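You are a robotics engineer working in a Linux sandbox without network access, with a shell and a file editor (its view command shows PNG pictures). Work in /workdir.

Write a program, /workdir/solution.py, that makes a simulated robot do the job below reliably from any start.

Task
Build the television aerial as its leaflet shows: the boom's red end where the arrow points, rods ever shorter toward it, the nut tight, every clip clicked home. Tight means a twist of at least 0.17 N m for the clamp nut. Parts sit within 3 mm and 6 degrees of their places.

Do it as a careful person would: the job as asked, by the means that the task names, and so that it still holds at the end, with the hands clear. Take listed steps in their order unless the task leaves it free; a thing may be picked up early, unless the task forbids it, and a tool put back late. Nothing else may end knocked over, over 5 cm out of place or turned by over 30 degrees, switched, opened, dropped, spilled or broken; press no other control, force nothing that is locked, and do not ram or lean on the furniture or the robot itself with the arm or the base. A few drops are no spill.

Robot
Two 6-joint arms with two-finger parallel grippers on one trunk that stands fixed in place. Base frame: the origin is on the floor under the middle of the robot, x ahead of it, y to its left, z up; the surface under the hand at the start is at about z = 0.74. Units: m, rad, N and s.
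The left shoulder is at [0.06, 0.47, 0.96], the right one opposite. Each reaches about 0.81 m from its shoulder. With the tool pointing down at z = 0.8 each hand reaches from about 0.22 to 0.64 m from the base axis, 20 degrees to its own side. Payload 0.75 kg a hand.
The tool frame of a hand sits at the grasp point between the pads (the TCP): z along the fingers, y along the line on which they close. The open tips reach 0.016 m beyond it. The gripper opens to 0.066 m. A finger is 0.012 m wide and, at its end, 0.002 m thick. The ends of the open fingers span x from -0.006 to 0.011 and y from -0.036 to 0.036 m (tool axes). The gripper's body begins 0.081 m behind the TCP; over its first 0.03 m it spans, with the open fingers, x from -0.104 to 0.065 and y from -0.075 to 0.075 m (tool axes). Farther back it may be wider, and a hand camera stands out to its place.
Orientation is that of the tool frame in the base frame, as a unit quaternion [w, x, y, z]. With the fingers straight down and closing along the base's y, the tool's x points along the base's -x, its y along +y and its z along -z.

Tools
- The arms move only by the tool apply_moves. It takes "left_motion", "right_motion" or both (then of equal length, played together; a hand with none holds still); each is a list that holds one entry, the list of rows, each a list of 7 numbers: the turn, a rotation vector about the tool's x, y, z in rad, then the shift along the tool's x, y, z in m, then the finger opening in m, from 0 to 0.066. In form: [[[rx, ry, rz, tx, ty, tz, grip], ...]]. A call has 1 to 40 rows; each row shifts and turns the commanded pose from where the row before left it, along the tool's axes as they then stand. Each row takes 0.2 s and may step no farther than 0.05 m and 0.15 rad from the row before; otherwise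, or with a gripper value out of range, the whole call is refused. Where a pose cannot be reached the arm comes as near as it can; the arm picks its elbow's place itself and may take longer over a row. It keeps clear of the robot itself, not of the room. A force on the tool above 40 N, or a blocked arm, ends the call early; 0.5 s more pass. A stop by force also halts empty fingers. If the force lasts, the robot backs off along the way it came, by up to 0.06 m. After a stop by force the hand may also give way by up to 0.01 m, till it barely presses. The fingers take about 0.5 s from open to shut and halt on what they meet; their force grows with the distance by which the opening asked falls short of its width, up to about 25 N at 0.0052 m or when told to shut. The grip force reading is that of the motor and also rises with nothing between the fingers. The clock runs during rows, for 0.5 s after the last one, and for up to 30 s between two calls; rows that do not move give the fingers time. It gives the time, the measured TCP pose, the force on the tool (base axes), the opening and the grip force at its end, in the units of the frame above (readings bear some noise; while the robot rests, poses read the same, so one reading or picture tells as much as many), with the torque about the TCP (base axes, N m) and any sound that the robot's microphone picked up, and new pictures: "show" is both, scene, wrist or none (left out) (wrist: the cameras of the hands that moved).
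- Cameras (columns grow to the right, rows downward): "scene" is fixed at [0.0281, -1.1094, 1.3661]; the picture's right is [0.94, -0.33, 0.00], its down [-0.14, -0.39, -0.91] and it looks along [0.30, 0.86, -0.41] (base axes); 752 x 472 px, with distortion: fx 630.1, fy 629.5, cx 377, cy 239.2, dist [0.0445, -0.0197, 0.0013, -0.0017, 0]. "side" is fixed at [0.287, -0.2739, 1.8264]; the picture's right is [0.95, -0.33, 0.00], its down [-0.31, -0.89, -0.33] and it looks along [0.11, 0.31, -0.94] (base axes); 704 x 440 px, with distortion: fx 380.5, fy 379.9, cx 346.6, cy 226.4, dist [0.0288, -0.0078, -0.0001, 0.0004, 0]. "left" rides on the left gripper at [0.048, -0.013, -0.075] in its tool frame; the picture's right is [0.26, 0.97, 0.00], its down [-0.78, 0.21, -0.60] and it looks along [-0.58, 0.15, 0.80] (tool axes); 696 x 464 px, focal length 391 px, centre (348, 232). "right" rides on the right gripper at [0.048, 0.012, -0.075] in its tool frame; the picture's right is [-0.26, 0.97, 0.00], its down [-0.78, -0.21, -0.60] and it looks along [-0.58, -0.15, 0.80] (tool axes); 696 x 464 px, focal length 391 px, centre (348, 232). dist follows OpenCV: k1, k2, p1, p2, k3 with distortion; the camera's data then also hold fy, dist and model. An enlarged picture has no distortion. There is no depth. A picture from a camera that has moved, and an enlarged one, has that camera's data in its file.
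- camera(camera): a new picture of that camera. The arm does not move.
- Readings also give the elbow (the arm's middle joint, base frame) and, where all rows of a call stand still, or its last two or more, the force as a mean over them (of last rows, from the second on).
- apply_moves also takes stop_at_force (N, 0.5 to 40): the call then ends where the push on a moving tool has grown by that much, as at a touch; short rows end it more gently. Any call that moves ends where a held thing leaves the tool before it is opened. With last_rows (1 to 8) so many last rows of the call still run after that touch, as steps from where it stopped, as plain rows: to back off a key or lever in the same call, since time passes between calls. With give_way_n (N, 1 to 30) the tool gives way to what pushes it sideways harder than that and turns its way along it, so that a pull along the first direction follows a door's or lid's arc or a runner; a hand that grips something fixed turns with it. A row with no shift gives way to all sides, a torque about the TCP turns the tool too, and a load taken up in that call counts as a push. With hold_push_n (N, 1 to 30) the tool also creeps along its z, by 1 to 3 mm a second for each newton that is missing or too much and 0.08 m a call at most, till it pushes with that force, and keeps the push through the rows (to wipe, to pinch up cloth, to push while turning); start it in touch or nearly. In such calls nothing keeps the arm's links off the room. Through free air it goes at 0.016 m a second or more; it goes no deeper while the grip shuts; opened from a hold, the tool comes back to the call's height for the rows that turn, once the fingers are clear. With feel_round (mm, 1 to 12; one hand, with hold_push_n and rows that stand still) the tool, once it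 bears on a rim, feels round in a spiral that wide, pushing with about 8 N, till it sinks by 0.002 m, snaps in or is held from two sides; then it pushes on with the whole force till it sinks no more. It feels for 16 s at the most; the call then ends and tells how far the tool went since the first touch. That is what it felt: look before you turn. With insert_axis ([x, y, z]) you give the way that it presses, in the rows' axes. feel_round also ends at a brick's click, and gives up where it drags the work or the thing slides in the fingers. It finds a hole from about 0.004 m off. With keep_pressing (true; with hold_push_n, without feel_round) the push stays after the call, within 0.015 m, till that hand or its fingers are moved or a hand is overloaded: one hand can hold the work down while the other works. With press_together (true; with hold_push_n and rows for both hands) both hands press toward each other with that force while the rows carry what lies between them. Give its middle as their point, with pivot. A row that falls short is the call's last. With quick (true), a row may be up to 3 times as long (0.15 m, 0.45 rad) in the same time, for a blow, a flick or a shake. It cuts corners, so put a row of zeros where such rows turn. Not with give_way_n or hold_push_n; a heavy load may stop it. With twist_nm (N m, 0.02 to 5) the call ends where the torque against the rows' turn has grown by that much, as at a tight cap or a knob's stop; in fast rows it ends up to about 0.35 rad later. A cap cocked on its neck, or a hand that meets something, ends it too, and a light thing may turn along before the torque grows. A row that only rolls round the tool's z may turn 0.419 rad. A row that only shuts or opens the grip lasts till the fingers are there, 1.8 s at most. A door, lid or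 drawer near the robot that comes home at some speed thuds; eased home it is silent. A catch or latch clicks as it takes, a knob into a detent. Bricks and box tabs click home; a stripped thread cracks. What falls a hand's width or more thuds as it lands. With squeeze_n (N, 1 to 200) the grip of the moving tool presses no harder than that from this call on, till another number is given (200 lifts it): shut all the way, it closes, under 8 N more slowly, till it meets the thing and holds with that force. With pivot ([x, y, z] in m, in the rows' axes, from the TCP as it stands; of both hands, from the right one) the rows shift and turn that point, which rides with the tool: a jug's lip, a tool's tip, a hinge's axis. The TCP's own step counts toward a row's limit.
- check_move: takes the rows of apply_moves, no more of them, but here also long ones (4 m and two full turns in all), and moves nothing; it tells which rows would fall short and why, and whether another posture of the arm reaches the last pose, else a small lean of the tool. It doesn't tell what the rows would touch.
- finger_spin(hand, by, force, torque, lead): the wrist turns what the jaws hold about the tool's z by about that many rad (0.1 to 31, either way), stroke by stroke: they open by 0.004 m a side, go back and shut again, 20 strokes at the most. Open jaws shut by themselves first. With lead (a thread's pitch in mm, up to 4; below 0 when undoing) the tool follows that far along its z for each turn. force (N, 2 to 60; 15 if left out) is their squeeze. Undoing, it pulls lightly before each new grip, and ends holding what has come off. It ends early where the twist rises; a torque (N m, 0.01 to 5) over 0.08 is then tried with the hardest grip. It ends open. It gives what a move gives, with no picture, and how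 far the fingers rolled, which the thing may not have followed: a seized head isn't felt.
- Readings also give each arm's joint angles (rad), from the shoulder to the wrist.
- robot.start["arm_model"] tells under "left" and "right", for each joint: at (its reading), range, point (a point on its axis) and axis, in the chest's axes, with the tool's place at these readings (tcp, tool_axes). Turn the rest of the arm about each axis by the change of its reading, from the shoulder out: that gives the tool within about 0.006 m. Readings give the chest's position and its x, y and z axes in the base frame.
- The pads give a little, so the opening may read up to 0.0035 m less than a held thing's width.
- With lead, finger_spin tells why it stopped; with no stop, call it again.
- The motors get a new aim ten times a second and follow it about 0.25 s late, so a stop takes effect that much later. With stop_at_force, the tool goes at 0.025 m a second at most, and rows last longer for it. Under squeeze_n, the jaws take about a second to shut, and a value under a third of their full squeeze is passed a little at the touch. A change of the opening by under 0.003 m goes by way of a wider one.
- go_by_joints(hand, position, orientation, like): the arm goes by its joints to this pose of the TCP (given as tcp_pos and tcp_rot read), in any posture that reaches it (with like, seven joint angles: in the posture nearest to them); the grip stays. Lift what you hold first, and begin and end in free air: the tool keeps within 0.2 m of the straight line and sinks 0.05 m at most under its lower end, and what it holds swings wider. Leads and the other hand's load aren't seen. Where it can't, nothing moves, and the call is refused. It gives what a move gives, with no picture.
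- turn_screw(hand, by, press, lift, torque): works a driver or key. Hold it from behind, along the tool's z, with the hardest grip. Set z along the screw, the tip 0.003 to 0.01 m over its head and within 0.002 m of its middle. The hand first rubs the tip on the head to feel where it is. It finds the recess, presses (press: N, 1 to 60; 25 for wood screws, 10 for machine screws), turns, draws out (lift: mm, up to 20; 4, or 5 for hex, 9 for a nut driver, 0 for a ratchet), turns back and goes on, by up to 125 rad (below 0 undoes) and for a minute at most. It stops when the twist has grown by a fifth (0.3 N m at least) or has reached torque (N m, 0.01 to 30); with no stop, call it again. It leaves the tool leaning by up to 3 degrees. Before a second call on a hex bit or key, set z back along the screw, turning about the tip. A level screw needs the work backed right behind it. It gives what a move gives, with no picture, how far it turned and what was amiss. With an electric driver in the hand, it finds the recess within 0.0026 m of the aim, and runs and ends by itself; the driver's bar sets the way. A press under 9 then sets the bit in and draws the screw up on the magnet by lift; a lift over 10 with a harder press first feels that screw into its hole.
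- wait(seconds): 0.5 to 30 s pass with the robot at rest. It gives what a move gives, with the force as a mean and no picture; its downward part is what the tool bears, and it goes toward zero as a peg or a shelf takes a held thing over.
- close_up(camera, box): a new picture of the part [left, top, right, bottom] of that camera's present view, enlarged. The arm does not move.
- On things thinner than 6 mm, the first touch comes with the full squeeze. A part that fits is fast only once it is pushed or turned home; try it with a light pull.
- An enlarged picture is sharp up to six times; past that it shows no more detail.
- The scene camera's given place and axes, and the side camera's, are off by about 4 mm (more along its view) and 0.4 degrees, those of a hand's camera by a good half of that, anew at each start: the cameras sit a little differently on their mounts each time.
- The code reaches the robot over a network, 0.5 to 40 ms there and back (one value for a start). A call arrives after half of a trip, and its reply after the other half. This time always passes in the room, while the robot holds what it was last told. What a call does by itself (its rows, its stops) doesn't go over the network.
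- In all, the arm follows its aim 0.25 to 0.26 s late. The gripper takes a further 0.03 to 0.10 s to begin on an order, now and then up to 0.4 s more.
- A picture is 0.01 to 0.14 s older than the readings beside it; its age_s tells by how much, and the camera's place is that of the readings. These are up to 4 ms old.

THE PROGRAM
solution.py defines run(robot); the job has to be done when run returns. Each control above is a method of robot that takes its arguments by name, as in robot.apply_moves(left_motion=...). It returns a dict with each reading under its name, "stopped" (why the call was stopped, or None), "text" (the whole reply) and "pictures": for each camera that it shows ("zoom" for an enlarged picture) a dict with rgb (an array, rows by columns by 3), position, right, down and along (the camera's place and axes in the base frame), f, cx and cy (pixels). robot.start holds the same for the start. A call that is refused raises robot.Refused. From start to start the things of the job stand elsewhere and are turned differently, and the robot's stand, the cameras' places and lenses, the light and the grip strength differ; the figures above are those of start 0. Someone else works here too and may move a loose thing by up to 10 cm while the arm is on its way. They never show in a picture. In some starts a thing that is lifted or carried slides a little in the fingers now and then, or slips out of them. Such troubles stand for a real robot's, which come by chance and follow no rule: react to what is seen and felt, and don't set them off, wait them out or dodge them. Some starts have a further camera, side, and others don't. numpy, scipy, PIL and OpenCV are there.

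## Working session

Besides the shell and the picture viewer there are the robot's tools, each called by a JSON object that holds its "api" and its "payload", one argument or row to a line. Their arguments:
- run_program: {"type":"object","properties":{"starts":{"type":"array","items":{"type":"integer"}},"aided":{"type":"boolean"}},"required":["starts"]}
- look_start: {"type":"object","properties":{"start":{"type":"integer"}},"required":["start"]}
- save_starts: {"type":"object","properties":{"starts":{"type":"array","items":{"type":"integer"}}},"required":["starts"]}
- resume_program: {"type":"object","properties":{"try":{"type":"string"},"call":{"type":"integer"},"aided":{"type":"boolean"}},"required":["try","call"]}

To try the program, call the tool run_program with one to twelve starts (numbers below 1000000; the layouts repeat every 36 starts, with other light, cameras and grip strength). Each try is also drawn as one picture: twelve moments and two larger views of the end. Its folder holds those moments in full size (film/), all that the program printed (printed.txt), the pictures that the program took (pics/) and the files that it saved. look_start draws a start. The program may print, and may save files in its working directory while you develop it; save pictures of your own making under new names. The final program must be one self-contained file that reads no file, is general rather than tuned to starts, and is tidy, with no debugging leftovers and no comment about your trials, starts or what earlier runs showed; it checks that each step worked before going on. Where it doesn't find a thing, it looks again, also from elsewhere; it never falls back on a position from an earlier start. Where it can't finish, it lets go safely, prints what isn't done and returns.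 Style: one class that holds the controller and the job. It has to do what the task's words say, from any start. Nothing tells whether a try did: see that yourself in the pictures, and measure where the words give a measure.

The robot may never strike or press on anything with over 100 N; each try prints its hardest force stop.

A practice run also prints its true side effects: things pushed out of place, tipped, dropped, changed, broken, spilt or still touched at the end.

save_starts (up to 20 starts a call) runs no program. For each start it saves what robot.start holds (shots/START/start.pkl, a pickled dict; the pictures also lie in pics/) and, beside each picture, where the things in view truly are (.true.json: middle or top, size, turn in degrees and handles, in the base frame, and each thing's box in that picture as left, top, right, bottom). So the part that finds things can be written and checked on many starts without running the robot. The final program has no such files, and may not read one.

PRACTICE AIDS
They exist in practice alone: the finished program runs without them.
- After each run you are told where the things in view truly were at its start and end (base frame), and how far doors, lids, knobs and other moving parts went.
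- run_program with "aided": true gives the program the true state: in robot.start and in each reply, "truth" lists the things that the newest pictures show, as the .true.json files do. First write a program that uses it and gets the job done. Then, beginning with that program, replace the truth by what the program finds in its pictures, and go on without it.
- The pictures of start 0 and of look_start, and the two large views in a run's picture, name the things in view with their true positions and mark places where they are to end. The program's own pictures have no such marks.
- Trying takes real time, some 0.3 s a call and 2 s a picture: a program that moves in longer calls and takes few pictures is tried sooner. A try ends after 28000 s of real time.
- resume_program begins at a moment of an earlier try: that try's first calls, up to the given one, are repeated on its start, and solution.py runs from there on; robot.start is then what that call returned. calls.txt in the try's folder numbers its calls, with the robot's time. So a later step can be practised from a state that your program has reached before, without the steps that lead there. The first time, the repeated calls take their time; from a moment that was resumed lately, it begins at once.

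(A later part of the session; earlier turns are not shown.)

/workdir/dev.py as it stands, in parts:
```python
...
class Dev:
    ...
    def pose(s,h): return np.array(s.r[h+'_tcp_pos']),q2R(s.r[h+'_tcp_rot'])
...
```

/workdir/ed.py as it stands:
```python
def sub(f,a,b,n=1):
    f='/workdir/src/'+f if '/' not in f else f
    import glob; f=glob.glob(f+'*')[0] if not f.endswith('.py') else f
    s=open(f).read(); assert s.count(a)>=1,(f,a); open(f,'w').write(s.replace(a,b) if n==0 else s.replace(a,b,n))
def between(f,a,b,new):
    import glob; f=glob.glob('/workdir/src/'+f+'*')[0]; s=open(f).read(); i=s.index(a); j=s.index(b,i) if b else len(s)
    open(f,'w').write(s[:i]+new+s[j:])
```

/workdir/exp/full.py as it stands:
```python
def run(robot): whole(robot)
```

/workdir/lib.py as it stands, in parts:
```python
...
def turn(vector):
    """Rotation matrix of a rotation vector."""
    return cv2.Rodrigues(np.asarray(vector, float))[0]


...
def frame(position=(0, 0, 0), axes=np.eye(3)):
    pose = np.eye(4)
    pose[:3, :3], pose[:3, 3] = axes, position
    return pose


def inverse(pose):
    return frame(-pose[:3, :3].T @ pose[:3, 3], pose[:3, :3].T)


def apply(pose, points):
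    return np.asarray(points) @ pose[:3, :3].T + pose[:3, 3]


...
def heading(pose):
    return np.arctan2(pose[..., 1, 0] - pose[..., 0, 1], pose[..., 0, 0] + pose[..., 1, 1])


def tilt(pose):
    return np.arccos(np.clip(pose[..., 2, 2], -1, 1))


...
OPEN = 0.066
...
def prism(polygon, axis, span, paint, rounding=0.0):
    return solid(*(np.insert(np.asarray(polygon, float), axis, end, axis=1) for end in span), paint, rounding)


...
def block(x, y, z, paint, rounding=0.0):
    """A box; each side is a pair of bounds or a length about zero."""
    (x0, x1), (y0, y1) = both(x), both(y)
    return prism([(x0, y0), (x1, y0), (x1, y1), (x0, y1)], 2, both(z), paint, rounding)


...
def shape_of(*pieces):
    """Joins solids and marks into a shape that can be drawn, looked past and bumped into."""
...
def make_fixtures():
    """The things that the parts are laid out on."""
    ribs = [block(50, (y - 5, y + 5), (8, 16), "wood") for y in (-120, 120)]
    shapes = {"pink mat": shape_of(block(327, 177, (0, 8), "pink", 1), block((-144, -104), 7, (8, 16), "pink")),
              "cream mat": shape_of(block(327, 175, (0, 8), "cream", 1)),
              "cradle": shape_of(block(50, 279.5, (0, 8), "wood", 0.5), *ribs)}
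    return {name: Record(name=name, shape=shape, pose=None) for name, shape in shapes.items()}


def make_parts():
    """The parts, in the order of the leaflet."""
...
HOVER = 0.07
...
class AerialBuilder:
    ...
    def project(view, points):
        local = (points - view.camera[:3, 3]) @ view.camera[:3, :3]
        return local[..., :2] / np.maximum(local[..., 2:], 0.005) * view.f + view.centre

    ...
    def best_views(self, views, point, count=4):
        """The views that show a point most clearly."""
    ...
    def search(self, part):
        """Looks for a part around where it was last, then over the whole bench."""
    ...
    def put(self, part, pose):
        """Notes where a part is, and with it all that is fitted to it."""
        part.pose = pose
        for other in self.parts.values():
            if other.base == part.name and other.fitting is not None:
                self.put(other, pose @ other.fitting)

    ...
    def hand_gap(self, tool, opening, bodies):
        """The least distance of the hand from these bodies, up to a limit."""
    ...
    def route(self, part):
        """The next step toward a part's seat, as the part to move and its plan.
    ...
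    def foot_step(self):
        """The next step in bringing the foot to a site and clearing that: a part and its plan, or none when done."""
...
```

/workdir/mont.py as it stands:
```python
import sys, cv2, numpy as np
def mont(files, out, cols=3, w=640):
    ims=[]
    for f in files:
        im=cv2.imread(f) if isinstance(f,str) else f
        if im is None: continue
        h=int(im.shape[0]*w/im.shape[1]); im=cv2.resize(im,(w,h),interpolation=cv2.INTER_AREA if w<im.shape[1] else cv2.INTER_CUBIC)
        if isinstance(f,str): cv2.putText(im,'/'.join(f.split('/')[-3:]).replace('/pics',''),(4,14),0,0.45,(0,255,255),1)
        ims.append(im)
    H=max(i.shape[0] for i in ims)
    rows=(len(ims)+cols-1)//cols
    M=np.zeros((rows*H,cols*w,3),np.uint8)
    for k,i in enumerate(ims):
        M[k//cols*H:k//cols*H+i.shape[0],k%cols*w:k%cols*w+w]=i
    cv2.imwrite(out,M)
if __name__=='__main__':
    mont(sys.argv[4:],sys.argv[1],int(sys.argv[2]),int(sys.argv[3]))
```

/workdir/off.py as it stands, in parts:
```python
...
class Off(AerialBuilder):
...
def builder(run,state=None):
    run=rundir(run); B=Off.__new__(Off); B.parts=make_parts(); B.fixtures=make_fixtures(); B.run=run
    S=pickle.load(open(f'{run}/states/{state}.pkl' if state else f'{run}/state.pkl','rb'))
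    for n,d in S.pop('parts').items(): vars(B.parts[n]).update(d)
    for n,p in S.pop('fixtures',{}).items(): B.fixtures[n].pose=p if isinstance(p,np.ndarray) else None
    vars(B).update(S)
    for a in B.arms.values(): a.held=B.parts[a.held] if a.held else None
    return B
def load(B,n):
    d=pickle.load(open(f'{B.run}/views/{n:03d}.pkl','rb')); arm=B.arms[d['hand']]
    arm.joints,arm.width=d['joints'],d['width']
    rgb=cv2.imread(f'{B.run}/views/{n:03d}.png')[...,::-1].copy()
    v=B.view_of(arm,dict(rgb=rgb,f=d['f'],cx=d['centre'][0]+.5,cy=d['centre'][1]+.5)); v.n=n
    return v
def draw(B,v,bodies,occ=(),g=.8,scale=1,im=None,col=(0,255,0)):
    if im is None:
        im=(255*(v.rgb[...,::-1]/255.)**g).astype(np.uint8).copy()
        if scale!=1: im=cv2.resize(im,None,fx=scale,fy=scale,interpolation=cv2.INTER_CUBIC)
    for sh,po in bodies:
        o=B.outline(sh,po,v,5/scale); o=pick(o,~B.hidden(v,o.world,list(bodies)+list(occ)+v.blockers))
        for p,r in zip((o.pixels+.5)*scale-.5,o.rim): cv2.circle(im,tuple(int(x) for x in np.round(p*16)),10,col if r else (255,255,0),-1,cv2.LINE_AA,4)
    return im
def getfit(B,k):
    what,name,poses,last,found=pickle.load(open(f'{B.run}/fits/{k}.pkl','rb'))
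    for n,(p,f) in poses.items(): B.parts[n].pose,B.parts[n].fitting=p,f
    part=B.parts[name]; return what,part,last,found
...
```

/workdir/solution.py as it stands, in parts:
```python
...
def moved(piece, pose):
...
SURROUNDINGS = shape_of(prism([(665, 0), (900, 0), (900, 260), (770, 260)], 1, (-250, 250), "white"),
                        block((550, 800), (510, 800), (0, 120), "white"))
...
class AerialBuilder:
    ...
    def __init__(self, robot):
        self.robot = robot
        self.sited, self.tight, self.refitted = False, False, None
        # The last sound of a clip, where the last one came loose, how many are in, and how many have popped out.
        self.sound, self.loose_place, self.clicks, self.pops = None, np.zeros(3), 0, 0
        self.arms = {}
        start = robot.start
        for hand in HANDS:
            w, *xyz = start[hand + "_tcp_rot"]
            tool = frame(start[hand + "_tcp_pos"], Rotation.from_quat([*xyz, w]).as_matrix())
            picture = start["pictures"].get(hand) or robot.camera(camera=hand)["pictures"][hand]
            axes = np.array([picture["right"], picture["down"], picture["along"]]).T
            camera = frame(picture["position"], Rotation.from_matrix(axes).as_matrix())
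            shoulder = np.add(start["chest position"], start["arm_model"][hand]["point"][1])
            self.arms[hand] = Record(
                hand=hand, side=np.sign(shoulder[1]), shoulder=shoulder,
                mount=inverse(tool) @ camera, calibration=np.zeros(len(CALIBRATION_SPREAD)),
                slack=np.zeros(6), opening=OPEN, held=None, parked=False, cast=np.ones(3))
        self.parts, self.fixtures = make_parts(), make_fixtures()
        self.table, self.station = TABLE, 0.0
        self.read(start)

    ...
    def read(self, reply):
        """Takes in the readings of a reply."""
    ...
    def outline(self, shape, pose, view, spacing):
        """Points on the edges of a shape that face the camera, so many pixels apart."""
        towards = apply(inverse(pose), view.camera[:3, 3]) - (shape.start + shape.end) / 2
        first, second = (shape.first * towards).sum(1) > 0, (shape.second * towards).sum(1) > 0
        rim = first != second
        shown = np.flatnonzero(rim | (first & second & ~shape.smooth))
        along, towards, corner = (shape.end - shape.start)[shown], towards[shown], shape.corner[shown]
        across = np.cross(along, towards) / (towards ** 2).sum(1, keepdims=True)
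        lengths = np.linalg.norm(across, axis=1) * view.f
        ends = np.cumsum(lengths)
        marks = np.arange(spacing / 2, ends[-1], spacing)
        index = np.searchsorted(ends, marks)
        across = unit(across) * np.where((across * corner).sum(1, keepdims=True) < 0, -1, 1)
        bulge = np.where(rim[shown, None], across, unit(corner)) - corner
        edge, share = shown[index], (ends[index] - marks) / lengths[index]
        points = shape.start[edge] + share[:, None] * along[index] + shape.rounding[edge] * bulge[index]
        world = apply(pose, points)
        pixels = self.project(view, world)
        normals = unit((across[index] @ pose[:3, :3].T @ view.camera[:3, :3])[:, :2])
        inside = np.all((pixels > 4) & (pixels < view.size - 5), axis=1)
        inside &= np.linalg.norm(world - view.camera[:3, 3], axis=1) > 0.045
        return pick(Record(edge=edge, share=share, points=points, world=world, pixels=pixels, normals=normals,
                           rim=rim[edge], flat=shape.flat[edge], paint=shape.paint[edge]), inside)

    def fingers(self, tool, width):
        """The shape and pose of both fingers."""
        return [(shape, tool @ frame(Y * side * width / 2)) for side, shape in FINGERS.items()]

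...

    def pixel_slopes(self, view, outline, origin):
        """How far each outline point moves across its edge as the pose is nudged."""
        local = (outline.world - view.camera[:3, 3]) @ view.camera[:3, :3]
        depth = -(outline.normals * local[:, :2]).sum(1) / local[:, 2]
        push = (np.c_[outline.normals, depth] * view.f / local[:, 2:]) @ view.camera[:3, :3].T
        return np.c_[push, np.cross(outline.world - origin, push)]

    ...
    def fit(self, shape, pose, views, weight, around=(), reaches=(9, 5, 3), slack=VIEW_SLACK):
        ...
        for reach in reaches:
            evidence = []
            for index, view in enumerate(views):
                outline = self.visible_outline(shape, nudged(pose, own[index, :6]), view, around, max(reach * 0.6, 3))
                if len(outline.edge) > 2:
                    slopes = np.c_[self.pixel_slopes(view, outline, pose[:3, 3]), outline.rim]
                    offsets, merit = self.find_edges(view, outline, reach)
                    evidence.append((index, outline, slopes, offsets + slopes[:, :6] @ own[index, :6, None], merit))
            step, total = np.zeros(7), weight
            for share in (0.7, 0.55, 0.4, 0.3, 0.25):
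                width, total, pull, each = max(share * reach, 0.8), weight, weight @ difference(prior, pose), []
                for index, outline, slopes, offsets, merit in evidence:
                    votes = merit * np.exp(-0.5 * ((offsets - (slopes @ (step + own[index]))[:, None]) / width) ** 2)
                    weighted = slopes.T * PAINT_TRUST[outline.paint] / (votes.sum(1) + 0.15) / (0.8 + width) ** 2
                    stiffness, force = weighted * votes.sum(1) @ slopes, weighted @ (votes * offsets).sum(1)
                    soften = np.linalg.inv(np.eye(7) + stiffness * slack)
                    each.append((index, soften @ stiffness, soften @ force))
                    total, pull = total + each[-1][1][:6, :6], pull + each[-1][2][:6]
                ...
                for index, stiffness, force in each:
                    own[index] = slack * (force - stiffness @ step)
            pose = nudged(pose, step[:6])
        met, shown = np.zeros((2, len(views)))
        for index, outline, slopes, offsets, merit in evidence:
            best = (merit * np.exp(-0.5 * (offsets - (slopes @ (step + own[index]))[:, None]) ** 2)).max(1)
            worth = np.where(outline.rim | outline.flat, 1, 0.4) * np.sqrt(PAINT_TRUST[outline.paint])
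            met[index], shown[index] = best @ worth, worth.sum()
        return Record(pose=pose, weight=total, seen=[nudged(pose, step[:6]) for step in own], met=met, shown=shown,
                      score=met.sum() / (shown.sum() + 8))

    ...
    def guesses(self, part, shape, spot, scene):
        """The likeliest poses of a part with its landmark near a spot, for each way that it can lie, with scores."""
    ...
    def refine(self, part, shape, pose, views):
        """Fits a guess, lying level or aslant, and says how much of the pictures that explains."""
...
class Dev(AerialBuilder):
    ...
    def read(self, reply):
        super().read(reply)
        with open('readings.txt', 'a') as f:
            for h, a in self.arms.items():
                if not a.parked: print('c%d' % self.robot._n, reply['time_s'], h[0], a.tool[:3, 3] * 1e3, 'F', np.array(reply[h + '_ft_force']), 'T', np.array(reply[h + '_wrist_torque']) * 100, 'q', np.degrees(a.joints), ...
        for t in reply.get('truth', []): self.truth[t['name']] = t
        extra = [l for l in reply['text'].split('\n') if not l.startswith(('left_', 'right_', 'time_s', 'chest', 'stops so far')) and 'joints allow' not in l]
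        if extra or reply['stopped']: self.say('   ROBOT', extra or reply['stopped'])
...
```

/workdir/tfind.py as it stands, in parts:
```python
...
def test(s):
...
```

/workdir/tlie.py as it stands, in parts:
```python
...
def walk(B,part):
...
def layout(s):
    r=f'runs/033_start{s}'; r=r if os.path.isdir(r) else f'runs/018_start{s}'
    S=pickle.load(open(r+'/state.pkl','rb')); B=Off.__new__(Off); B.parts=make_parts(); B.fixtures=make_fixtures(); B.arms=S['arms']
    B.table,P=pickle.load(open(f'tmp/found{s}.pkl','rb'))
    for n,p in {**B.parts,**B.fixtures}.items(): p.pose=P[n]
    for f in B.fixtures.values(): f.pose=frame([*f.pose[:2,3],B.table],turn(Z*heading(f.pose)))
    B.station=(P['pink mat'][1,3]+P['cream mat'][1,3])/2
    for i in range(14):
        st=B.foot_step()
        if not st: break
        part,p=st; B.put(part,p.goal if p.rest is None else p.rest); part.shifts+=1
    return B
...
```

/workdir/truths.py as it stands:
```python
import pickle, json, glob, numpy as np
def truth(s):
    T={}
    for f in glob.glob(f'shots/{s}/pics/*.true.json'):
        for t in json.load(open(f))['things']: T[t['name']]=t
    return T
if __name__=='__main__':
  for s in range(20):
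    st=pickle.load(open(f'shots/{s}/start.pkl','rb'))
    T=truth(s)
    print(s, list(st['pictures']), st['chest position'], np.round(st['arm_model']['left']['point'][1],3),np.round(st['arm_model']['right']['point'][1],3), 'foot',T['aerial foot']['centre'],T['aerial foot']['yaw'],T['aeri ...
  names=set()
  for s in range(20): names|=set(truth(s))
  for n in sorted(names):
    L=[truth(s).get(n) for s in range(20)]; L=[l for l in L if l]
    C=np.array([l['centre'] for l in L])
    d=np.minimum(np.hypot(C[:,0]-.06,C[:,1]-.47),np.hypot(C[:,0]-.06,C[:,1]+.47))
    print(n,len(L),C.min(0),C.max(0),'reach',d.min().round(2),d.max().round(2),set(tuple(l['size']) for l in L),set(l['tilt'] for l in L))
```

```bash
cd /workdir && cat > tmp/t8.py <<'E'
from off import *
boxes={'leaf':shape_of(prism([(665, 0), (900, 0), (900, 260), (770, 260)], 1, (-250, 250), "white")),'low':shape_of(block((490, 800), (485, 800), (0, 55), "white")),'tall':shape_of(block((585, 800), (490, 800), (0, 110), "white"))}
def gaps(B,tool): return ' '.join('%s %.0f'%(n,g*1e3) for n,s in boxes.items() for g in [min(B.hand_gap(tool@frame(-Z*b),OPEN,[(s,frame([0,B.station,B.table]))]) for b in (0,HOVER))] if g<0.005)
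for s in map(int,sys.argv[1:]):
    r=f'runs/033_start{s}'; r=r if os.path.isdir(r) else f'runs/018_start{s}'
    S=pickle.load(open(r+'/state.pkl','rb')); B=Off.__new__(Off); B.parts=make_parts(); B.fixtures=make_fixtures(); B.arms=S['arms']
    B.table,P=pickle.load(open(f'tmp/found{s}.pkl','rb'))
    for n,p in {**B.parts,**B.fixtures}.items(): p.pose=P[n]
    for f in B.fixtures.values(): f.pose=frame([*f.pose[:2,3],B.table],turn(Z*heading(f.pose)))
    B.station=(P['pink mat'][1,3]+P['cream mat'][1,3])/2
    def rep(part,p):
        a,b=gaps(B,part.pose@p.grip.tool),gaps(B,p.goal@p.grip.tool)
        if a or b: print(s,'matx %.0f'%((P['pink mat'][0,3]+P['cream mat'][0,3])*500),part.name,(part.pose[:3,3]-[0,B.station,0])*1e3,'t%.0f'%np.degrees(tilt(part.pose)),(part.pose@p.grip.tool)[:3,2],'|',a,'|',b,flush=True)
    for i in range(14):
        st=B.foot_step()
        if not st: break
        part,p=st; rep(part,p); B.put(part,p.goal if p.rest is None else p.rest); part.shifts+=1
    for part in list(B.parts.values())[1:]:
        for i in range(5):
            mv,p=B.route(part); rep(mv,p)
            if p.rest is None: part.fitting=inverse(B.parts[part.base].pose)@p.goal; B.put(part,p.goal); break
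            B.put(mv,p.rest); mv.shifts+=1
E
export OMP_NUM_THREADS=1; (python3 tmp/t8.py 1 2 3 4 6 8 9 > tmp/tp1.txt 2>&1 & python3 tmp/t8.py 10 13 15 16 18 19 > tmp/tp2.txt 2>&1; wait); cat tmp/tp1.txt tmp/tp2.txt
```

```text
2 matx 462 blue director [657.92 228.23 739.24] t0 [ 0.65 -0.04 -0.76] | leaf 0 | 
4 matx 455 green director [688.88 422.75 738.04] t0 [ 0.38  0.03 -0.92] | tall -5 | 
4 matx 455 bracket [ 661.95 -102.23  738.05] t0 [ 0.49 -0.1  -0.87] | leaf -6 | 
8 matx 457 balun [ 665.44 -196.39  739.47] t0 [ 0.26 -0.04 -0.97] | leaf -7 | 
9 matx 465 brown director [679.81 187.72 740.85] t0 [ 0.49 -0.1  -0.87] | leaf -27 | 
9 matx 465 bracket [ 659.53 -199.6   740.92] t0 [ 0.29  0.41 -0.86] | leaf -18 | 
10 matx 468 blue director [618.06 430.75 749.86] t90 [ 0.12 -0.5  -0.86] | low -27 tall -27 | 
13 matx 463 blue director [711.24 252.96 740.17] t0 [ 0.49 -0.35 -0.8 ] | leaf -20 | 
15 matx 468 orange director [701.95 232.51 741.1 ] t0 [ 0.4  -0.29 -0.87] | leaf -8 | 
16 matx 461 high reflector [ 645.71 -117.17  738.65] t0 [ 0.5   0.01 -0.87] | leaf -1 | 
18 matx 456 green director [572.61 436.95 742.56] t0 [-0.  0. -1.] | low -5 tall -4 | 
```

```bash
cd /workdir && cat > tmp/e72.py <<'E'
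from ed import *
between('10', '# Where the leaflet and the neighbour', '\n\ndef cells_of', '''# All the room that the leaflet and the neighbour's instruments may take up, with y from the middle of this job's place.
LEAFLET = shape_of(prism([(665, 0), (900, 0), (900, 260), (770, 260)], 1, (-250, 250), "white"))
NEIGHBOUR = shape_of(block((490, 800), (485, 800), (0, 55), "white"), block((585, 800), (490, 800), (0, 110), "white"))
''')
between('60', '        bodies = [(SURROUNDINGS', '    def best_opening', '''        place = frame([0, self.station, self.table])
        leaflet, neighbour = (min(self.hand_gap(tool @ frame(-Z * back), OPEN, [(shape, place)]) for back in (0, HOVER))
                              for shape in (LEAFLET, NEIGHBOUR))
        return 400 * max(0.01 - leaflet, 0) + 2000 * max(0.005 - neighbour, 0)

''')
E
python3 tmp/e72.py && python3 build.py lib; export OMP_NUM_THREADS=1; (python3 tmp/t8.py 4 9 18 > tmp/tp1.txt 2>&1 & python3 tmp/t8.py 10 13 > tmp/tp2.txt 2>&1; wait); cat tmp/tp1.txt tmp/tp2.txt; python3 tplan.py 10 4 18| sed 's/.*| [0-9]*s |//' ; python3 build.py && awk 'length > 120 {print FILENAME": "FNR": "length}' solution.py; wc solution.py; cat build.py
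```

```text
4 matx 455 bracket [ 661.95 -102.23  738.05] t0 [ 0.49 -0.1  -0.87] | leaf -6 | 
9 matx 465 brown director [679.81 187.72 740.85] t0 [ 0.46 -0.23 -0.86] | leaf -27 | 
9 matx 465 bracket [ 659.53 -199.6   740.92] t0 [ 0.29  0.41 -0.86] | leaf -18 | 
10 matx 468 blue director [618.06 430.75 749.86] t90 [ 0.01  0.34 -0.94] | low 1 tall 4 | 
13 matx 463 blue director [711.24 252.96 740.17] t0 [ 0.37 -0.4  -0.84] | leaf -20 | 
 red:l2(8,8)->332,-11,-1 brown:l2(8,8)->333,14,-1 orange:l10(31,31)->283,14,-1 yellow:l1(0,0)->333,14,179 blue:l71(20,20)->333,39,88 blue:l17(21,58)->535,262,-151
 red:l2(7,8)->352,-20,171 brown:l1(7,8)->352,-20,-9 orange:l6(30,30)->348,-45,-9 green:l10(18,18)->307,12,-9 bracket:r13(30,30)
 red:l4(22,22)->317,-51,-5 brown:l1(7,8)->319,-27,175 green:l6(10,10)->495,259,-35
solution.py: 1161: 122
solution.py: 1165: 122
solution.py: 1283: 121
solution.py: 1420: 122
solution.py: 2153: 121
  2293  15073 127384 solution.py
"""build.py [exp/foo.py]: concatenates src/ into lib.py; solution.py = lib + final run() or a dev experiment"""
import glob,sys
lib=''.join(open(f).read() for f in sorted(glob.glob('/workdir/src/*.py')))
open('/workdir/lib.py','w').write(lib)
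if len(sys.argv)>1:
    if sys.argv[1]!='lib':
        open('/workdir/solution.py','w').write(lib+'\n\n'+open('/workdir/exp/devbase.py').read()+'\n\n'+open(sys.argv[1]).read())
else:
    lib=''.join(l for l in lib.splitlines(True) if '#DEV' not in l)
    open('/workdir/solution.py','w').write(lib+'\n\ndef run(robot):\n    AerialBuilder(robot).build()\n')
```

```bash
cd /workdir && for n in 1161 1165 1283 1420 2153; do sed -n "$((n-1)),$((n+1))p" solution.py; echo ---; done; cat > unused.py <<'E'
import ast,collections
src=open('solution.py').read(); T=ast.parse(src)
loads=collections.Counter(n.id for n in ast.walk(T) if isinstance(n,ast.Name) and isinstance(n.ctx,ast.Load))
attrs=collections.Counter(n.attr for n in ast.walk(T) if isinstance(n,ast.Attribute) and isinstance(n.ctx,ast.Load))
for n in T.body:
    if isinstance(n,ast.FunctionDef) and not loads[n.name]: print('func',n.name)
    if isinstance(n,ast.Assign):
        for m in ast.walk(n.targets[0]):
            if isinstance(m,ast.Name) and not loads[m.id]: print('const',m.id)
for f in ast.walk(T):
    if isinstance(f,ast.FunctionDef):
        L={n.id for n in ast.walk(f) if isinstance(n,ast.Name) and isinstance(n.ctx,ast.Load)}
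        S={n.id for n in ast.walk(f) if isinstance(n,ast.Name) and isinstance(n.ctx,ast.Store)}|{a.arg for a in f.args.args}
        u=[x for x in S-L if x!='_']
        if u: print(f.name,'unused',u)
        if not loads[f.name] and not attrs[f.name]: print('method',f.name)
    if isinstance(f,ast.Call) and getattr(f.func,'id','')=='Record':
        for k in f.keywords:
            if k.arg and not attrs[k.arg]: print('field',k.arg,f.lineno)
for n in ast.walk(T):
    if isinstance(n,ast.Attribute) and isinstance(n.ctx,ast.Store) and not attrs[n.attr]: print('attr',n.attr,n.lineno)
E
python3 unused.py; sed -n 1,156p src/05_shapes.py | head -80; cat src/50_survey.py
```

```text
            width, height = view.size
            index = (direction * height + np.round(pixels[:, 1]).astype(int)) * width + np.round(pixels[:, 0]).astype(int)
            for paint in np.unique(shape.paint):
---
                values = self.edge_maps(view, paint).ravel()[index[chosen, None] + offsets @ [1, width]]
                totals = csr_matrix((weights[chosen], (which[chosen], np.arange(len(chosen)))), (len(poses), len(chosen)))
                scores += totals @ (values - np.float32(BLANK))
---
        guesses = self.distinct(guesses, 8 + 4 * effort)
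        results = [self.refine(part, shape, pose, scene.views) for score, pose in guesses if score > 0.4 * guesses[0][0]]
        others = [apply(pose, other.centre) for other, pose in self.bodies(*self.family(part), *self.fixtures.values())]
---
            return part.shape
        return shape_of(*[moved(piece, inverse(part.pose) @ member.pose) for member in family for piece in member.pieces])

---
    def wrench(self, arm):
        """Turns the hand on in small steps until the torque is ample; gives the most that it read, as a mean of five."""
        torques, most = [0.0] * 4, 0.0
---
method __init__
viewpoint unused ['self']
fingers unused ['self']
pixel_slopes unused ['self']
field weight 1066
field share 963
field points 963


# ------------------------------------------------------------------ shapes

# Each paint's colour at the standard exposure, its darkest shade, its darkest when facing up, and its lightest.
PAINTS = {
    "black": ((45, 45, 45), 0.1, 0.1, 1.7), "white": ((235, 235, 230), 0.42, 0.88, 1.4),
    "metal": ((190, 188, 186), 0.42, 0.8, 1.8), "rod": ((190, 190, 190), 0.42, 0.8, 1.8),
    "brown": ((120, 80, 56), 0.4, 0.7, 1.4), "red": ((200, 56, 52), 0.35, 0.7, 1.5),
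    "orange": ((215, 118, 48), 0.4, 0.7, 1.5), "yellow": ((230, 205, 66), 0.4, 0.7, 1.4),
    "green": ((60, 144, 76), 0.35, 0.7, 1.5), "blue": ((56, 94, 172), 0.35, 0.7, 1.5),
    "purple": ((130, 76, 164), 0.35, 0.7, 1.5), "grey": ((141, 142, 144), 0.4, 0.7, 1.25),
    "board": ((45, 105, 55), 0.4, 0.5, 1.6), "copper": ((190, 100, 45), 0.3, 0.3, 1.6),
    "pink": ((195, 152, 154), 0.4, 0.75, 1.4), "cream": ((190, 187, 181), 0.4, 0.85, 1.3),
    "wood": ((198, 183, 150), 0.4, 0.7, 1.4),
}
PAINT_TABLE = np.float32([np.log([*np.add(colour, 8), *shades]) for colour, *shades in PAINTS.values()])
# Highlights on the polished rods pass for edges, so these count for less.
PAINT_TRUST = np.array([0.2 if paint == "rod" else 1 for paint in PAINTS])
GLARE = 0.4


def likeness(colours, paint, facing_up=False):
    """From 0 to 1, how well colours pass for a paint, given by its number."""
    wanted = PAINT_TABLE[paint]
    red, green, blue = np.moveaxis(np.log(colours + 8) - wanted[..., :3], -1, 0)
    shade = (red + green + blue) / 3
    hue = ((red - shade) ** 2 + (green - shade) ** 2 + (blue - shade) ** 2) / (
        0.13 + 0.45 * wanted[..., :3].std(-1)) ** 2
    beyond = np.maximum(shade - wanted[..., 5], wanted[..., 3 + facing_up] - shade).clip(0) / (0.2 - 0.13 * facing_up)
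    return 1 / (1 + (0.4 * (hue + beyond ** 2)) ** 2)


def pick(record, chosen):
    return Record(**{name: values[chosen] for name, values in vars(record).items()})


def cut(starts, ends, first, second, paint, rounding):
    """Edges in short pieces: the two ends, the normals of the two faces, rounding and paint."""
    counts = (np.linalg.norm(ends - starts, axis=1) / 0.012).astype(int) + 1
    rows = np.repeat(np.c_[starts, ends, first, second], counts, axis=0)
    step = np.repeat((ends - starts) / counts[:, None], counts, axis=0)
    rows[:, :3] += step * np.concatenate([np.arange(count) for count in counts])[:, None]
    rows[:, 3:6] = rows[:, :3] + step
    return np.c_[rows, np.full((len(rows), 2), [rounding * MM, list(PAINTS).index(paint)])]


def solid(lower, upper, paint, rounding=0.0):
    """The convex solid between two polygons. Shapes are drawn up in mm."""
    lower, upper = np.multiply(lower, MM), np.multiply(upper, MM)
    count, after = len(lower), np.roll(np.arange(len(lower)), -1)
    anchors = np.vstack([(lower + upper + lower[after] + upper[after]) / 4, lower.mean(0), upper.mean(0)])
    normals = unit(np.vstack([np.cross(upper[after] - lower, upper - lower[after])]
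                             + [np.cross(end, end[after]).sum(0) for end in (lower, upper)]))
    normals *= np.sign(((anchors - anchors[count:].mean(0)) * normals).sum(1, keepdims=True))
    sides = normals[:count]
    edges = cut(np.vstack([lower, upper, lower[after]]), np.vstack([lower[after], upper[after], upper[after]]),
                np.tile(sides, (3, 1)), np.vstack([np.repeat(normals[count:], count, 0), sides[after]]),
                paint, rounding)
    return Record(edges=edges, planes=np.c_[normals, (normals * anchors).sum(1)], rounding=rounding * MM,
                  corners=np.vstack([lower, upper]))


def prism(polygon, axis, span, paint, rounding=0.0):
    return solid(*(np.insert(np.asarray(polygon, float), axis, end, axis=1) for end in span), paint, rounding)


def both(span):
    return (-span / 2, span / 2) if np.isscalar(span) else span


def block(x, y, z, paint, rounding=0.0):
    """A box; each side is a pair of bounds or a length about zero."""
    (x0, x1), (y0, y1) = both(x), both(y)
    return prism([(x0, y0), (x1, y0), (x1, y1), (x0, y1)], 2, both(z), paint, rounding)


def circle(diameter, centre=(0, 0), count=24):
    angles = np.arange(count) * 2 * np.pi / count
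    radius = diameter / 2 * (1 + (np.pi / count) ** 2 / 4)

    # -------------------------------------------------- pictures, calibration

    def view_of(self, arm, picture):
        """A picture, with what is needed to project into it."""
        view = Record(arm=arm, joints=arm.joints, width=arm.width, f=picture["f"],
                      rgb=np.ascontiguousarray(picture["rgb"], np.uint8),
                      centre=np.array([picture["cx"], picture["cy"]]) - 0.5,
                      size=np.array(picture["rgb"].shape[1::-1]), cache={})
        self.locate(view)
        return view

    def locate(self, view):
        view.tool = self.tool_pose(view.arm, view.joints)
        view.camera = view.tool @ self.camera_mount(view.arm)
        view.blockers = self.fingers(view.tool, view.width)

    def photograph(self, arm):
        reply = self.robot.camera(camera=arm.hand)
        self.listen(reply)
        if 'heard' in reply['text']: self.say('   CAMERA', re.findall('heard.*', reply['text']))  #DEV
        return self.view_of(arm, reply["pictures"][arm.hand])

    @staticmethod
    def project(view, points):
        local = (points - view.camera[:3, 3]) @ view.camera[:3, :3]
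        return local[..., :2] / np.maximum(local[..., 2:], 0.005) * view.f + view.centre

    @staticmethod
    def cast(view, pixels, height):
        """Where the rays through these pixels are at a height."""
        pixels = (np.asarray(pixels, float) - view.centre) / view.f
        rays = np.concatenate([pixels, np.ones_like(pixels[..., :1])], -1) @ view.camera[:3, :3].T
        return view.camera[:3, 3] + rays * (height - view.camera[2, 3]) / np.minimum(rays[..., 2:], -0.05)

    def viewpoint(self, arm, target, distance, yaw, lean=0.0):
        """The tool pose that has the target in the open part of the picture."""
        axes = turn(Z * yaw) @ turn(-Y * lean) @ DOWN
        return frame(target - axes @ apply(arm.mount, [0, -0.12 * distance, distance]), axes)

    def survey(self, farther=0.0, turned=0.0):
        """Looks over the bench with both hands, from varied postures."""
        views = []
        for index in range(len(SURVEY)):
            paths = {}
            stations = SURVEY[index], SURVEY[index - len(SURVEY) // 2]
            for arm, (x, y, distance, yaw, lean) in zip(self.arms.values(), stations):
                target = np.array([x, arm.side * y, TABLE])
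                goal = self.viewpoint(arm, target, distance + farther, -arm.side * (yaw + turned), lean)
                paths[arm.hand] = self.trace(arm, [goal])
            self.follow(paths, show="wrist")
            views += [self.view_of(arm, self.reply["pictures"][hand]) for hand, arm in self.arms.items()]
        return views

    def features(self, view):
        """Features of a view, found in it as the bench would look from straight above."""
        scale, half = 0.0008, 400
        middle = self.cast(view, view.centre, TABLE)
        corners = np.float32([[-1, -1], [1, -1], [1, 1], [-1, 1]]) * 50
        on_bench = middle + np.c_[corners * [scale, -scale], np.zeros(4)]
        warp = cv2.getPerspectiveTransform(corners + half, np.float32(self.project(view, on_bench)))
        flat, free = (cv2.warpPerspective(image, warp, (2 * half, 2 * half), flags=cv2.WARP_INVERSE_MAP | 1)
                      for image in (cv2.cvtColor(view.rgb, cv2.COLOR_RGB2GRAY), self.free_mask(view)))
        points, codes = cv2.SIFT_create(1200, contrastThreshold=0.012).detectAndCompute(
            flat, cv2.erode(free, np.ones((15, 15))))
        if len(points) < 2:
            return None
        spots = np.array([point.pt for point in points]) - 0.25
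        pixels = (cv2.perspectiveTransform(spots[None], warp)[0] - view.centre) / view.f
        return Record(codes=codes, rays=unit(np.c_[pixels, np.ones(len(pixels))]),
                      places=middle[:2] + (spots - half) * [scale, -scale],
                      angles=np.radians([point.angle for point in points]),
                      sizes=np.array([point.size for point in points]))

    def match_features(self, views):
        """Pairs of views that show the same feature, with its ray in each."""
        found, pairs = [self.features(view) for view in views], []
        for i, a in enumerate(found):
            for j, b in enumerate(found[:i]):
                if a is None or b is None:
                    continue
                good = [(m.queryIdx, m.trainIdx) for m, n in cv2.BFMatcher().knnMatch(a.codes, b.codes, k=2)
                        if m.distance < 0.72 * n.distance]
                good = [(m, n) for m, n in good if np.linalg.norm(a.places[m] - b.places[n]) < 0.08
                        and abs(wrap(a.angles[m] - b.angles[n])) < 0.35 and a.sizes[m] < 12]
                if len(good) >= 5:
                    pairs += [(i, j, *a.rays[m], *b.rays[n]) for m, n in good[::len(good) // 50 + 1]]
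        return np.array(pairs)

    def calibrate_hand(self, arm, views):
        """Finds the camera's colour cast, and its place on the hand from the fingers that it shows."""
        pixels = np.vstack([view.rgb[::6, ::6][self.free_mask(view)[::6, ::6] > 0] for view in views]) + 1.0
        hues = np.log(pixels / pixels.mean(1, keepdims=True))[(pixels.min(1) > 60) & (pixels.max(1) < 235)]
        cast = np.median(hues, axis=0)
        for spread in (0.1, 0.06, 0.04, 0.03, 0.03):
            cast = np.average(hues, 0, np.exp(-0.5 * ((hues - cast) ** 2).sum(1) / spread ** 2))
        arm.cast = np.exp(cast)
        for view in views:
            self.gain(view)
        blades = shape_of(*[finger_pieces(side, arm.width / MM)[0] for side in (-1, 1)])
        in_hand = [Record(**{**vars(view), "camera": arm.mount, "blockers": []}) for view in views]
        fit = partial(self.fit, blades, weight=weight_of(0.004, 0.003), slack=np.zeros(6))
        rough = [fit(frame(0.004 * way), in_hand[::3], reaches=(36, 18, 8, 3)) for way in (0 * Z, X, -X, Y, -Y, Z, -Z)]
        found = fit(max(rough, key=lambda found: found.score).pose, in_hand, reaches=(8, 5, 3))
        arm.mount = inverse(found.pose) @ arm.mount
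        self.say('hand', arm.hand, arm.cast * 100, difference(found.pose, np.eye(4)) * 1e3, found.score)  #DEV

    def calibrate(self, views):
        """Finds the joint zeros and camera mounts at which the views agree with each other."""
        for arm in self.arms.values():
            self.calibrate_hand(arm, [view for view in views if view.arm is arm])
        pairs = self.match_features(views)
        if len(pairs) < 100:
            raise RuntimeError("the hand cameras show too little to calibrate the arms")
        first, second = pairs[:, 0].astype(int), pairs[:, 1].astype(int)
        spread = np.tile(CALIBRATION_SPREAD, 2)

        def misses(values):
            each = dict(zip(HANDS, (values * spread).reshape(2, -1)))
            cameras = np.array([self.tool_pose(view.arm, view.joints, each[view.arm.hand])
                                @ self.camera_mount(view.arm, each[view.arm.hand]) for view in views])
            a = np.einsum("nij,nj->ni", cameras[first, :3, :3], pairs[:, 2:5])
            b = np.einsum("nij,nj->ni", cameras[second, :3, :3], pairs[:, 5:8])
            here, there = cameras[first, :3, 3], cameras[second, :3, 3]
            across_a, across_b = np.cross(there - here, a), np.cross(there - here, b)
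            skew = (across_a * b).sum(1) / np.sqrt((across_a ** 2 + across_b ** 2).sum(1) + 1e-9)
            gap = (here + a * (TABLE + 0.01 - here[:, 2:]) / a[:, 2:]
                   - there - b * (TABLE + 0.01 - there[:, 2:]) / b[:, 2:])
            return np.r_[skew * views[0].f, gap[:, 0], gap[:, 1]]

        values = np.concatenate([arm.calibration for arm in self.arms.values()]) / spread
        for pixels, metres in ((12, 0.02), (5, 0.01), (2, 0.01), (1, 0.05), (0.6, 0.5)):
            now = misses(values)
            slopes = np.array([misses(values + 0.01 * step) - now for step in np.eye(len(values))]).T / 0.01
            scale = np.repeat([pixels, metres, metres], len(pairs))
            change = np.zeros(len(values))
            for _ in range(8):
                weighted = slopes.T / (scale ** 2 + (now + slopes @ change) ** 2) * 0.3
                change = -np.linalg.solve(weighted @ slopes + np.eye(len(values)), weighted @ now + values)
            values = values + change
        for arm, calibration in zip(self.arms.values(), (values * spread).reshape(2, -1)):
            arm.calibration = calibration
        for view in views:
            self.locate(view)
        self.say('calibrated', len(pairs), np.median(np.abs(misses(values)[:len(pairs)])))  #DEV
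```

```bash
cd /workdir && cat > tmp/e73.py <<'E'
from ed import *
sub('57', '''            index = (direction * height + np.round(pixels[:, 1]).astype(int)) * width + np.round(pixels[:, 0]).astype(int)
''', '''            index = direction * height * width + np.round(pixels).astype(int) @ [1, width]
''')
sub('57', '''                totals = csr_matrix((weights[chosen], (which[chosen], np.arange(len(chosen)))), (len(poses), len(chosen)))
''', '''                cells = which[chosen], np.arange(len(chosen))
                totals = csr_matrix((weights[chosen], cells), (len(poses), len(chosen)))
''')
sub('57', '''        results = [self.refine(part, shape, pose, scene.views) for score, pose in guesses if score > 0.4 * guesses[0][0]]
''', '''        results = [self.refine(part, shape, pose, scene.views)
                   for score, pose in guesses if score > 0.4 * guesses[0][0]]
''')
sub('60', '''        return shape_of(*[moved(piece, inverse(part.pose) @ member.pose) for member in family for piece in member.pieces])
''', '''        return shape_of(*[moved(piece, inverse(part.pose) @ member.pose)
                          for member in family for piece in member.pieces])
''')
sub('70', '''"""Turns the hand on in small steps until the torque is ample; gives the most that it read, as a mean of five."""''',
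 '''"""Turns the hand on in small steps until the torque is ample; gives the greatest mean of five readings."""''')
sub('50', '''    def viewpoint(self, arm,''', '''    @staticmethod
    def viewpoint(arm,''')
sub('55', '''    def fingers(self, tool''', '''    @staticmethod
    def fingers(tool''')
sub('55', '''    def pixel_slopes(self, view''', '''    @staticmethod
    def pixel_slopes(view''')
sub('55', '''Record(edge=edge, share=share, points=points, world=world, pixels=pixels, normals=normals,
                           rim=rim[edge], flat=shape.flat[edge], paint=shape.paint[edge]), inside)''', '''Record(edge=edge, world=world, pixels=pixels, normals=normals,
                           rim=rim[edge], flat=shape.flat[edge], paint=shape.paint[edge]), inside)''')
sub('55', '''        return Record(pose=pose, weight=total, seen=[''', '''        return Record(pose=pose, seen=[''')
sub('55', '''            step, total = np.zeros(7), weight
''', '''            step = np.zeros(7)
''')
sub('30', '''        self.arms = {}
''', '''        self.arms, self.reply = {}, robot.start
''')
E
python3 tmp/e73.py && python3 build.py && python3 unused.py; awk 'length > 120 {print FILENAME": "FNR": "length}' solution.py; export OMP_NUM_THREADS=1; python3 tfind.py 3 && python3 build.py exp/full.py && cp -r src tmp/src_0630
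```

```text
method __init__
3 t 23 yellow director: err 4.3 tilt 88(+88) score 0.34;
```

```bash
cd /workdir && export OMP_NUM_THREADS=1; cp lib.py tmp/lib_new.py; cat tmp/src_0415/*.py > lib.py; python3 tfind.py 3; cp tmp/lib_new.py lib.py; cat > tmp/t9.py <<'E'
from off import *
from tfind import *
B,V=test(3); p=B.parts['yellow director']; c=apply(p.pose,p.shape.centre); ims=[]
print(c, truth(3)['yellow director'])
for v in B.best_views(V,c,4):
    px=B.project(v,c)*3; im=draw(B,v,[(p.shape,p.pose)],scale=3); ims.append(cv2.getRectSubPix(im,(400,400),tuple(map(float,px))))
    im=draw(B,v,[],scale=3); ims.append(cv2.getRectSubPix(im,(400,400),tuple(map(float,px))))
mont(ims,'tmp/m.png',4,380)
E
python3 tmp/t9.py
```

```text
3 t 24 yellow director: err 4.3 tilt 88(+88) score 0.34;
3 t 24 yellow director: err 4.3 tilt 88(+88) score 0.34;
[0.28 0.27 0.76] {'name': 'yellow director', 'centre': [0.268, 0.267, 0.758], 'size': [0.012, 0.135, 0.021], 'yaw': -2.0, 'tilt': 0, 'foot_top_z': [0.748, 0.769], 'box': [448, 49, 581, 98]}
```

View /workdir/tmp/m.png

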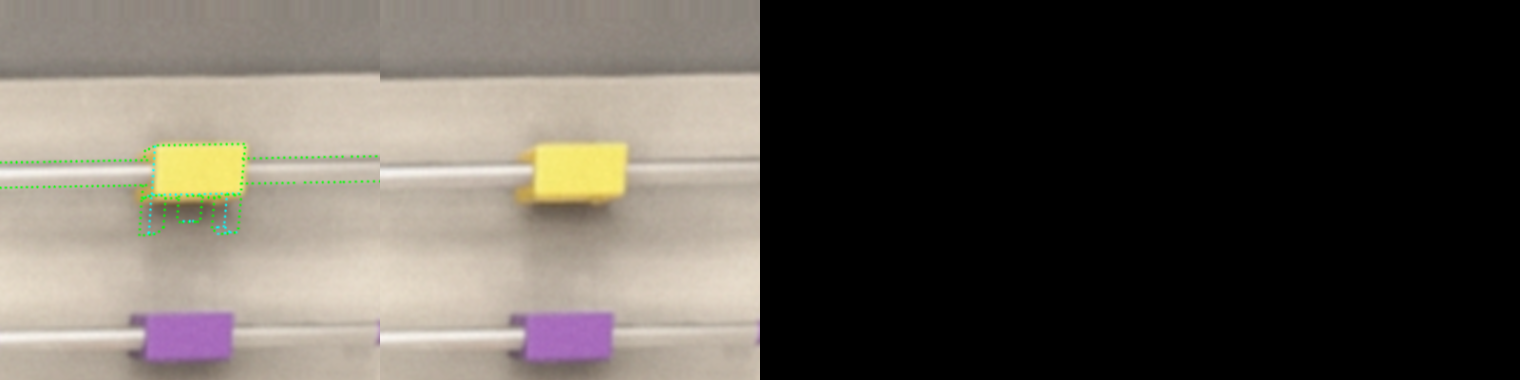

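```bash
cd /workdir && cat > troll.py <<'E'
from off import *
import re
for run in sys.argv[1:]:
    B=builder(run); out=[]; t0=time.time()
    for l in open(B.run+'/log.txt'):
        m=re.search(r' f(\d+) track (\w+ director|\w+ reflector) v \[(\d+), (\d+)\] (\S+)',l)
        if not m or float(m[5])<0.15: continue
        what,p,last,found=getfit(B,int(m[1]))
        if p.fitting is not None: continue
        views=[load(B,int(m[3])),load(B,int(m[4]))]; pose=found.seen[-1]
        axis=frame(Z*0.015); ms=[B.refine(p,p.shape,pose@axis@frame(axes=turn(Y*a*np.pi/2))@inverse(axis),views).merit for a in range(4)]
        out.append('%s%s %.0f/%.0f%s'%(p.name[:3],'(side)'*bool(tilt(pose)>1),ms[0],max(ms[1:]),' !!f'+m[1] if max(ms[1:])>ms[0]-5 else ''))
    print(run[-11:],'%.1f'%((time.time()-t0)/max(len(out),1)),' '.join(out),flush=True)
E
export OMP_NUM_THREADS=1; (python3 troll.py runs/050_start2[12356] runs/048_start3[789] > tmp/tp1.txt 2>&1 & python3 troll.py runs/051_* > tmp/tp2.txt 2>&1; wait); cat tmp/tp1.txt tmp/tp2.txt
```

```text
050_start21 0.2 blu 119/78 pur 91/77 red 99/62 red 137/90 bro 149/116 bro 113/82 ora 199/153 ora 174/130 yel 142/101 gre 120/102 gre 103/75 blu 110/81 pur 120/91 gre 104/92 gre 85/57 low 185/141 hig 138/99
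050_start22 0.2 gre 141/101 pur 143/122 red 120/89 red 146/106 bro 140/107 bro 123/97 ora 99/74 ora 120/84 yel 164/121 gre 154/109 blu 178/131 blu 116/82 pur 137/104 gre 122/95 low 150/109 hig 147/100
050_start23 0.2 yel 175/111 gre 128/83 red 135/100 red 112/75 bro 119/98 bro 110/86 ora 139/91 yel 145/101 gre 139/105 blu 158/100 pur 118/96 gre(side) 122/97 gre(side) 142/106 gre 105/84 low 126/93 hig(side) 128/171 !!f396 hig(side) 168/132 hig 205/153
050_start25 0.2 yel 129/72 red 134/101 red 99/53 bro 125/92 bro 115/83 ora 76/39 ora 107/76 yel 132/83 gre 98/66 blu 140/108 pur 128/86 gre 135/117 gre 63/41 low 137/103 hig 126/89
050_start26 0.2 hig 204/162 red 123/80 red 132/87 bro 136/97 bro 153/112 ora 184/137 ora 117/86 yel 157/97 yel 143/93 gre 186/135 blu 179/139 pur 103/78 gre 188/151 gre 101/81 low 162/121 hig 184/149
048_start37 0.2 red 163/123 red 162/104 bro 145/113 bro 173/129 ora 158/114 yel 157/111 gre 113/91 blu(side) 210/146 blu(side) 165/109 blu 102/67 pur 112/86 gre 171/133 low 167/128 hig 175/128
048_start38 0.2 pur 129/99 red 115/96 red 155/102 bro 176/129 bro 156/109 ora 141/85 yel 164/126 gre 145/110 blu 238/186 blu 146/106 pur 132/107 gre 168/123 low 149/110 hig 138/101
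048_start39 0.2 gre 97/79 red 91/64 red 142/106 bro 108/73 bro 146/120 ora 126/93 yel 157/118 gre 105/77 blu 150/98 blu 99/67 pur 103/71 gre 102/66 low 149/115 hig 196/141
051_start28 0.2 hig 210/151 pur 109/84 red 120/79 red 132/83 bro 114/70 bro 145/109 ora 95/52 yel(side) 100/89 yel 121/85 gre 194/143 gre 138/105 blu 120/87 blu 88/61 pur 98/60 gre 129/94 gre 88/65 low 168/121 hig 167/108
051_start29 0.2 gre 128/106 red 117/79 red 170/115 bro 139/122 bro 207/160 ora 107/82 yel 151/121 gre 101/70 blu 167/137 blu 118/95 pur 113/83 gre 93/74 low 194/132 hig 169/127
051_start30 0.2 pur 132/90 red 120/75 red 126/94 bro 146/126 bro 133/104 bro 114/83 ora 147/109 ora 118/81 yel 170/128 gre 171/140 blu 116/86 blu 132/82 pur 137/107 gre 111/94 low 139/98 hig 233/183
051_start31 0.2 yel 164/120 red 122/85 red 166/114 bro 125/87 bro 167/131 ora 126/79 yel 139/102 gre 183/143 blu 155/129 blu 131/109 pur 108/70 gre 108/81 low 177/139 hig 163/126
051_start32 0.2 gre 168/139 red 172/125 red 180/139 bro 158/113 bro 189/153 ora 178/114 ora 200/144 yel 168/121 yel 210/146 gre 175/123 blu 156/135 blu 160/126 pur 151/122 gre 123/91 low 188/136 hig 206/162
051_start56 0.2 red 158/102 red 152/97 bro 172/141 bro 162/126 ora 199/155 yel 211/164 gre 125/98 blu(side) 187/137 blu 117/86 pur 119/91 gre 93/101 !!f274 low 165/116 hig 180/130
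051_start60 0.2 red 102/65 red 142/104 bro 123/83 bro 137/98 ora 158/112 yel 135/91 gre 104/74 blu 89/60 pur 101/60 gre 105/90 low 181/134 hig 154/113
051_start63 0.2 hig 221/159 red 138/90 red 129/92 bro 151/116 bro 151/111 ora 142/109 yel 153/113 gre 109/76 blu 178/135 pur 125/86 gre 147/115 low 168/131 hig 200/152
```

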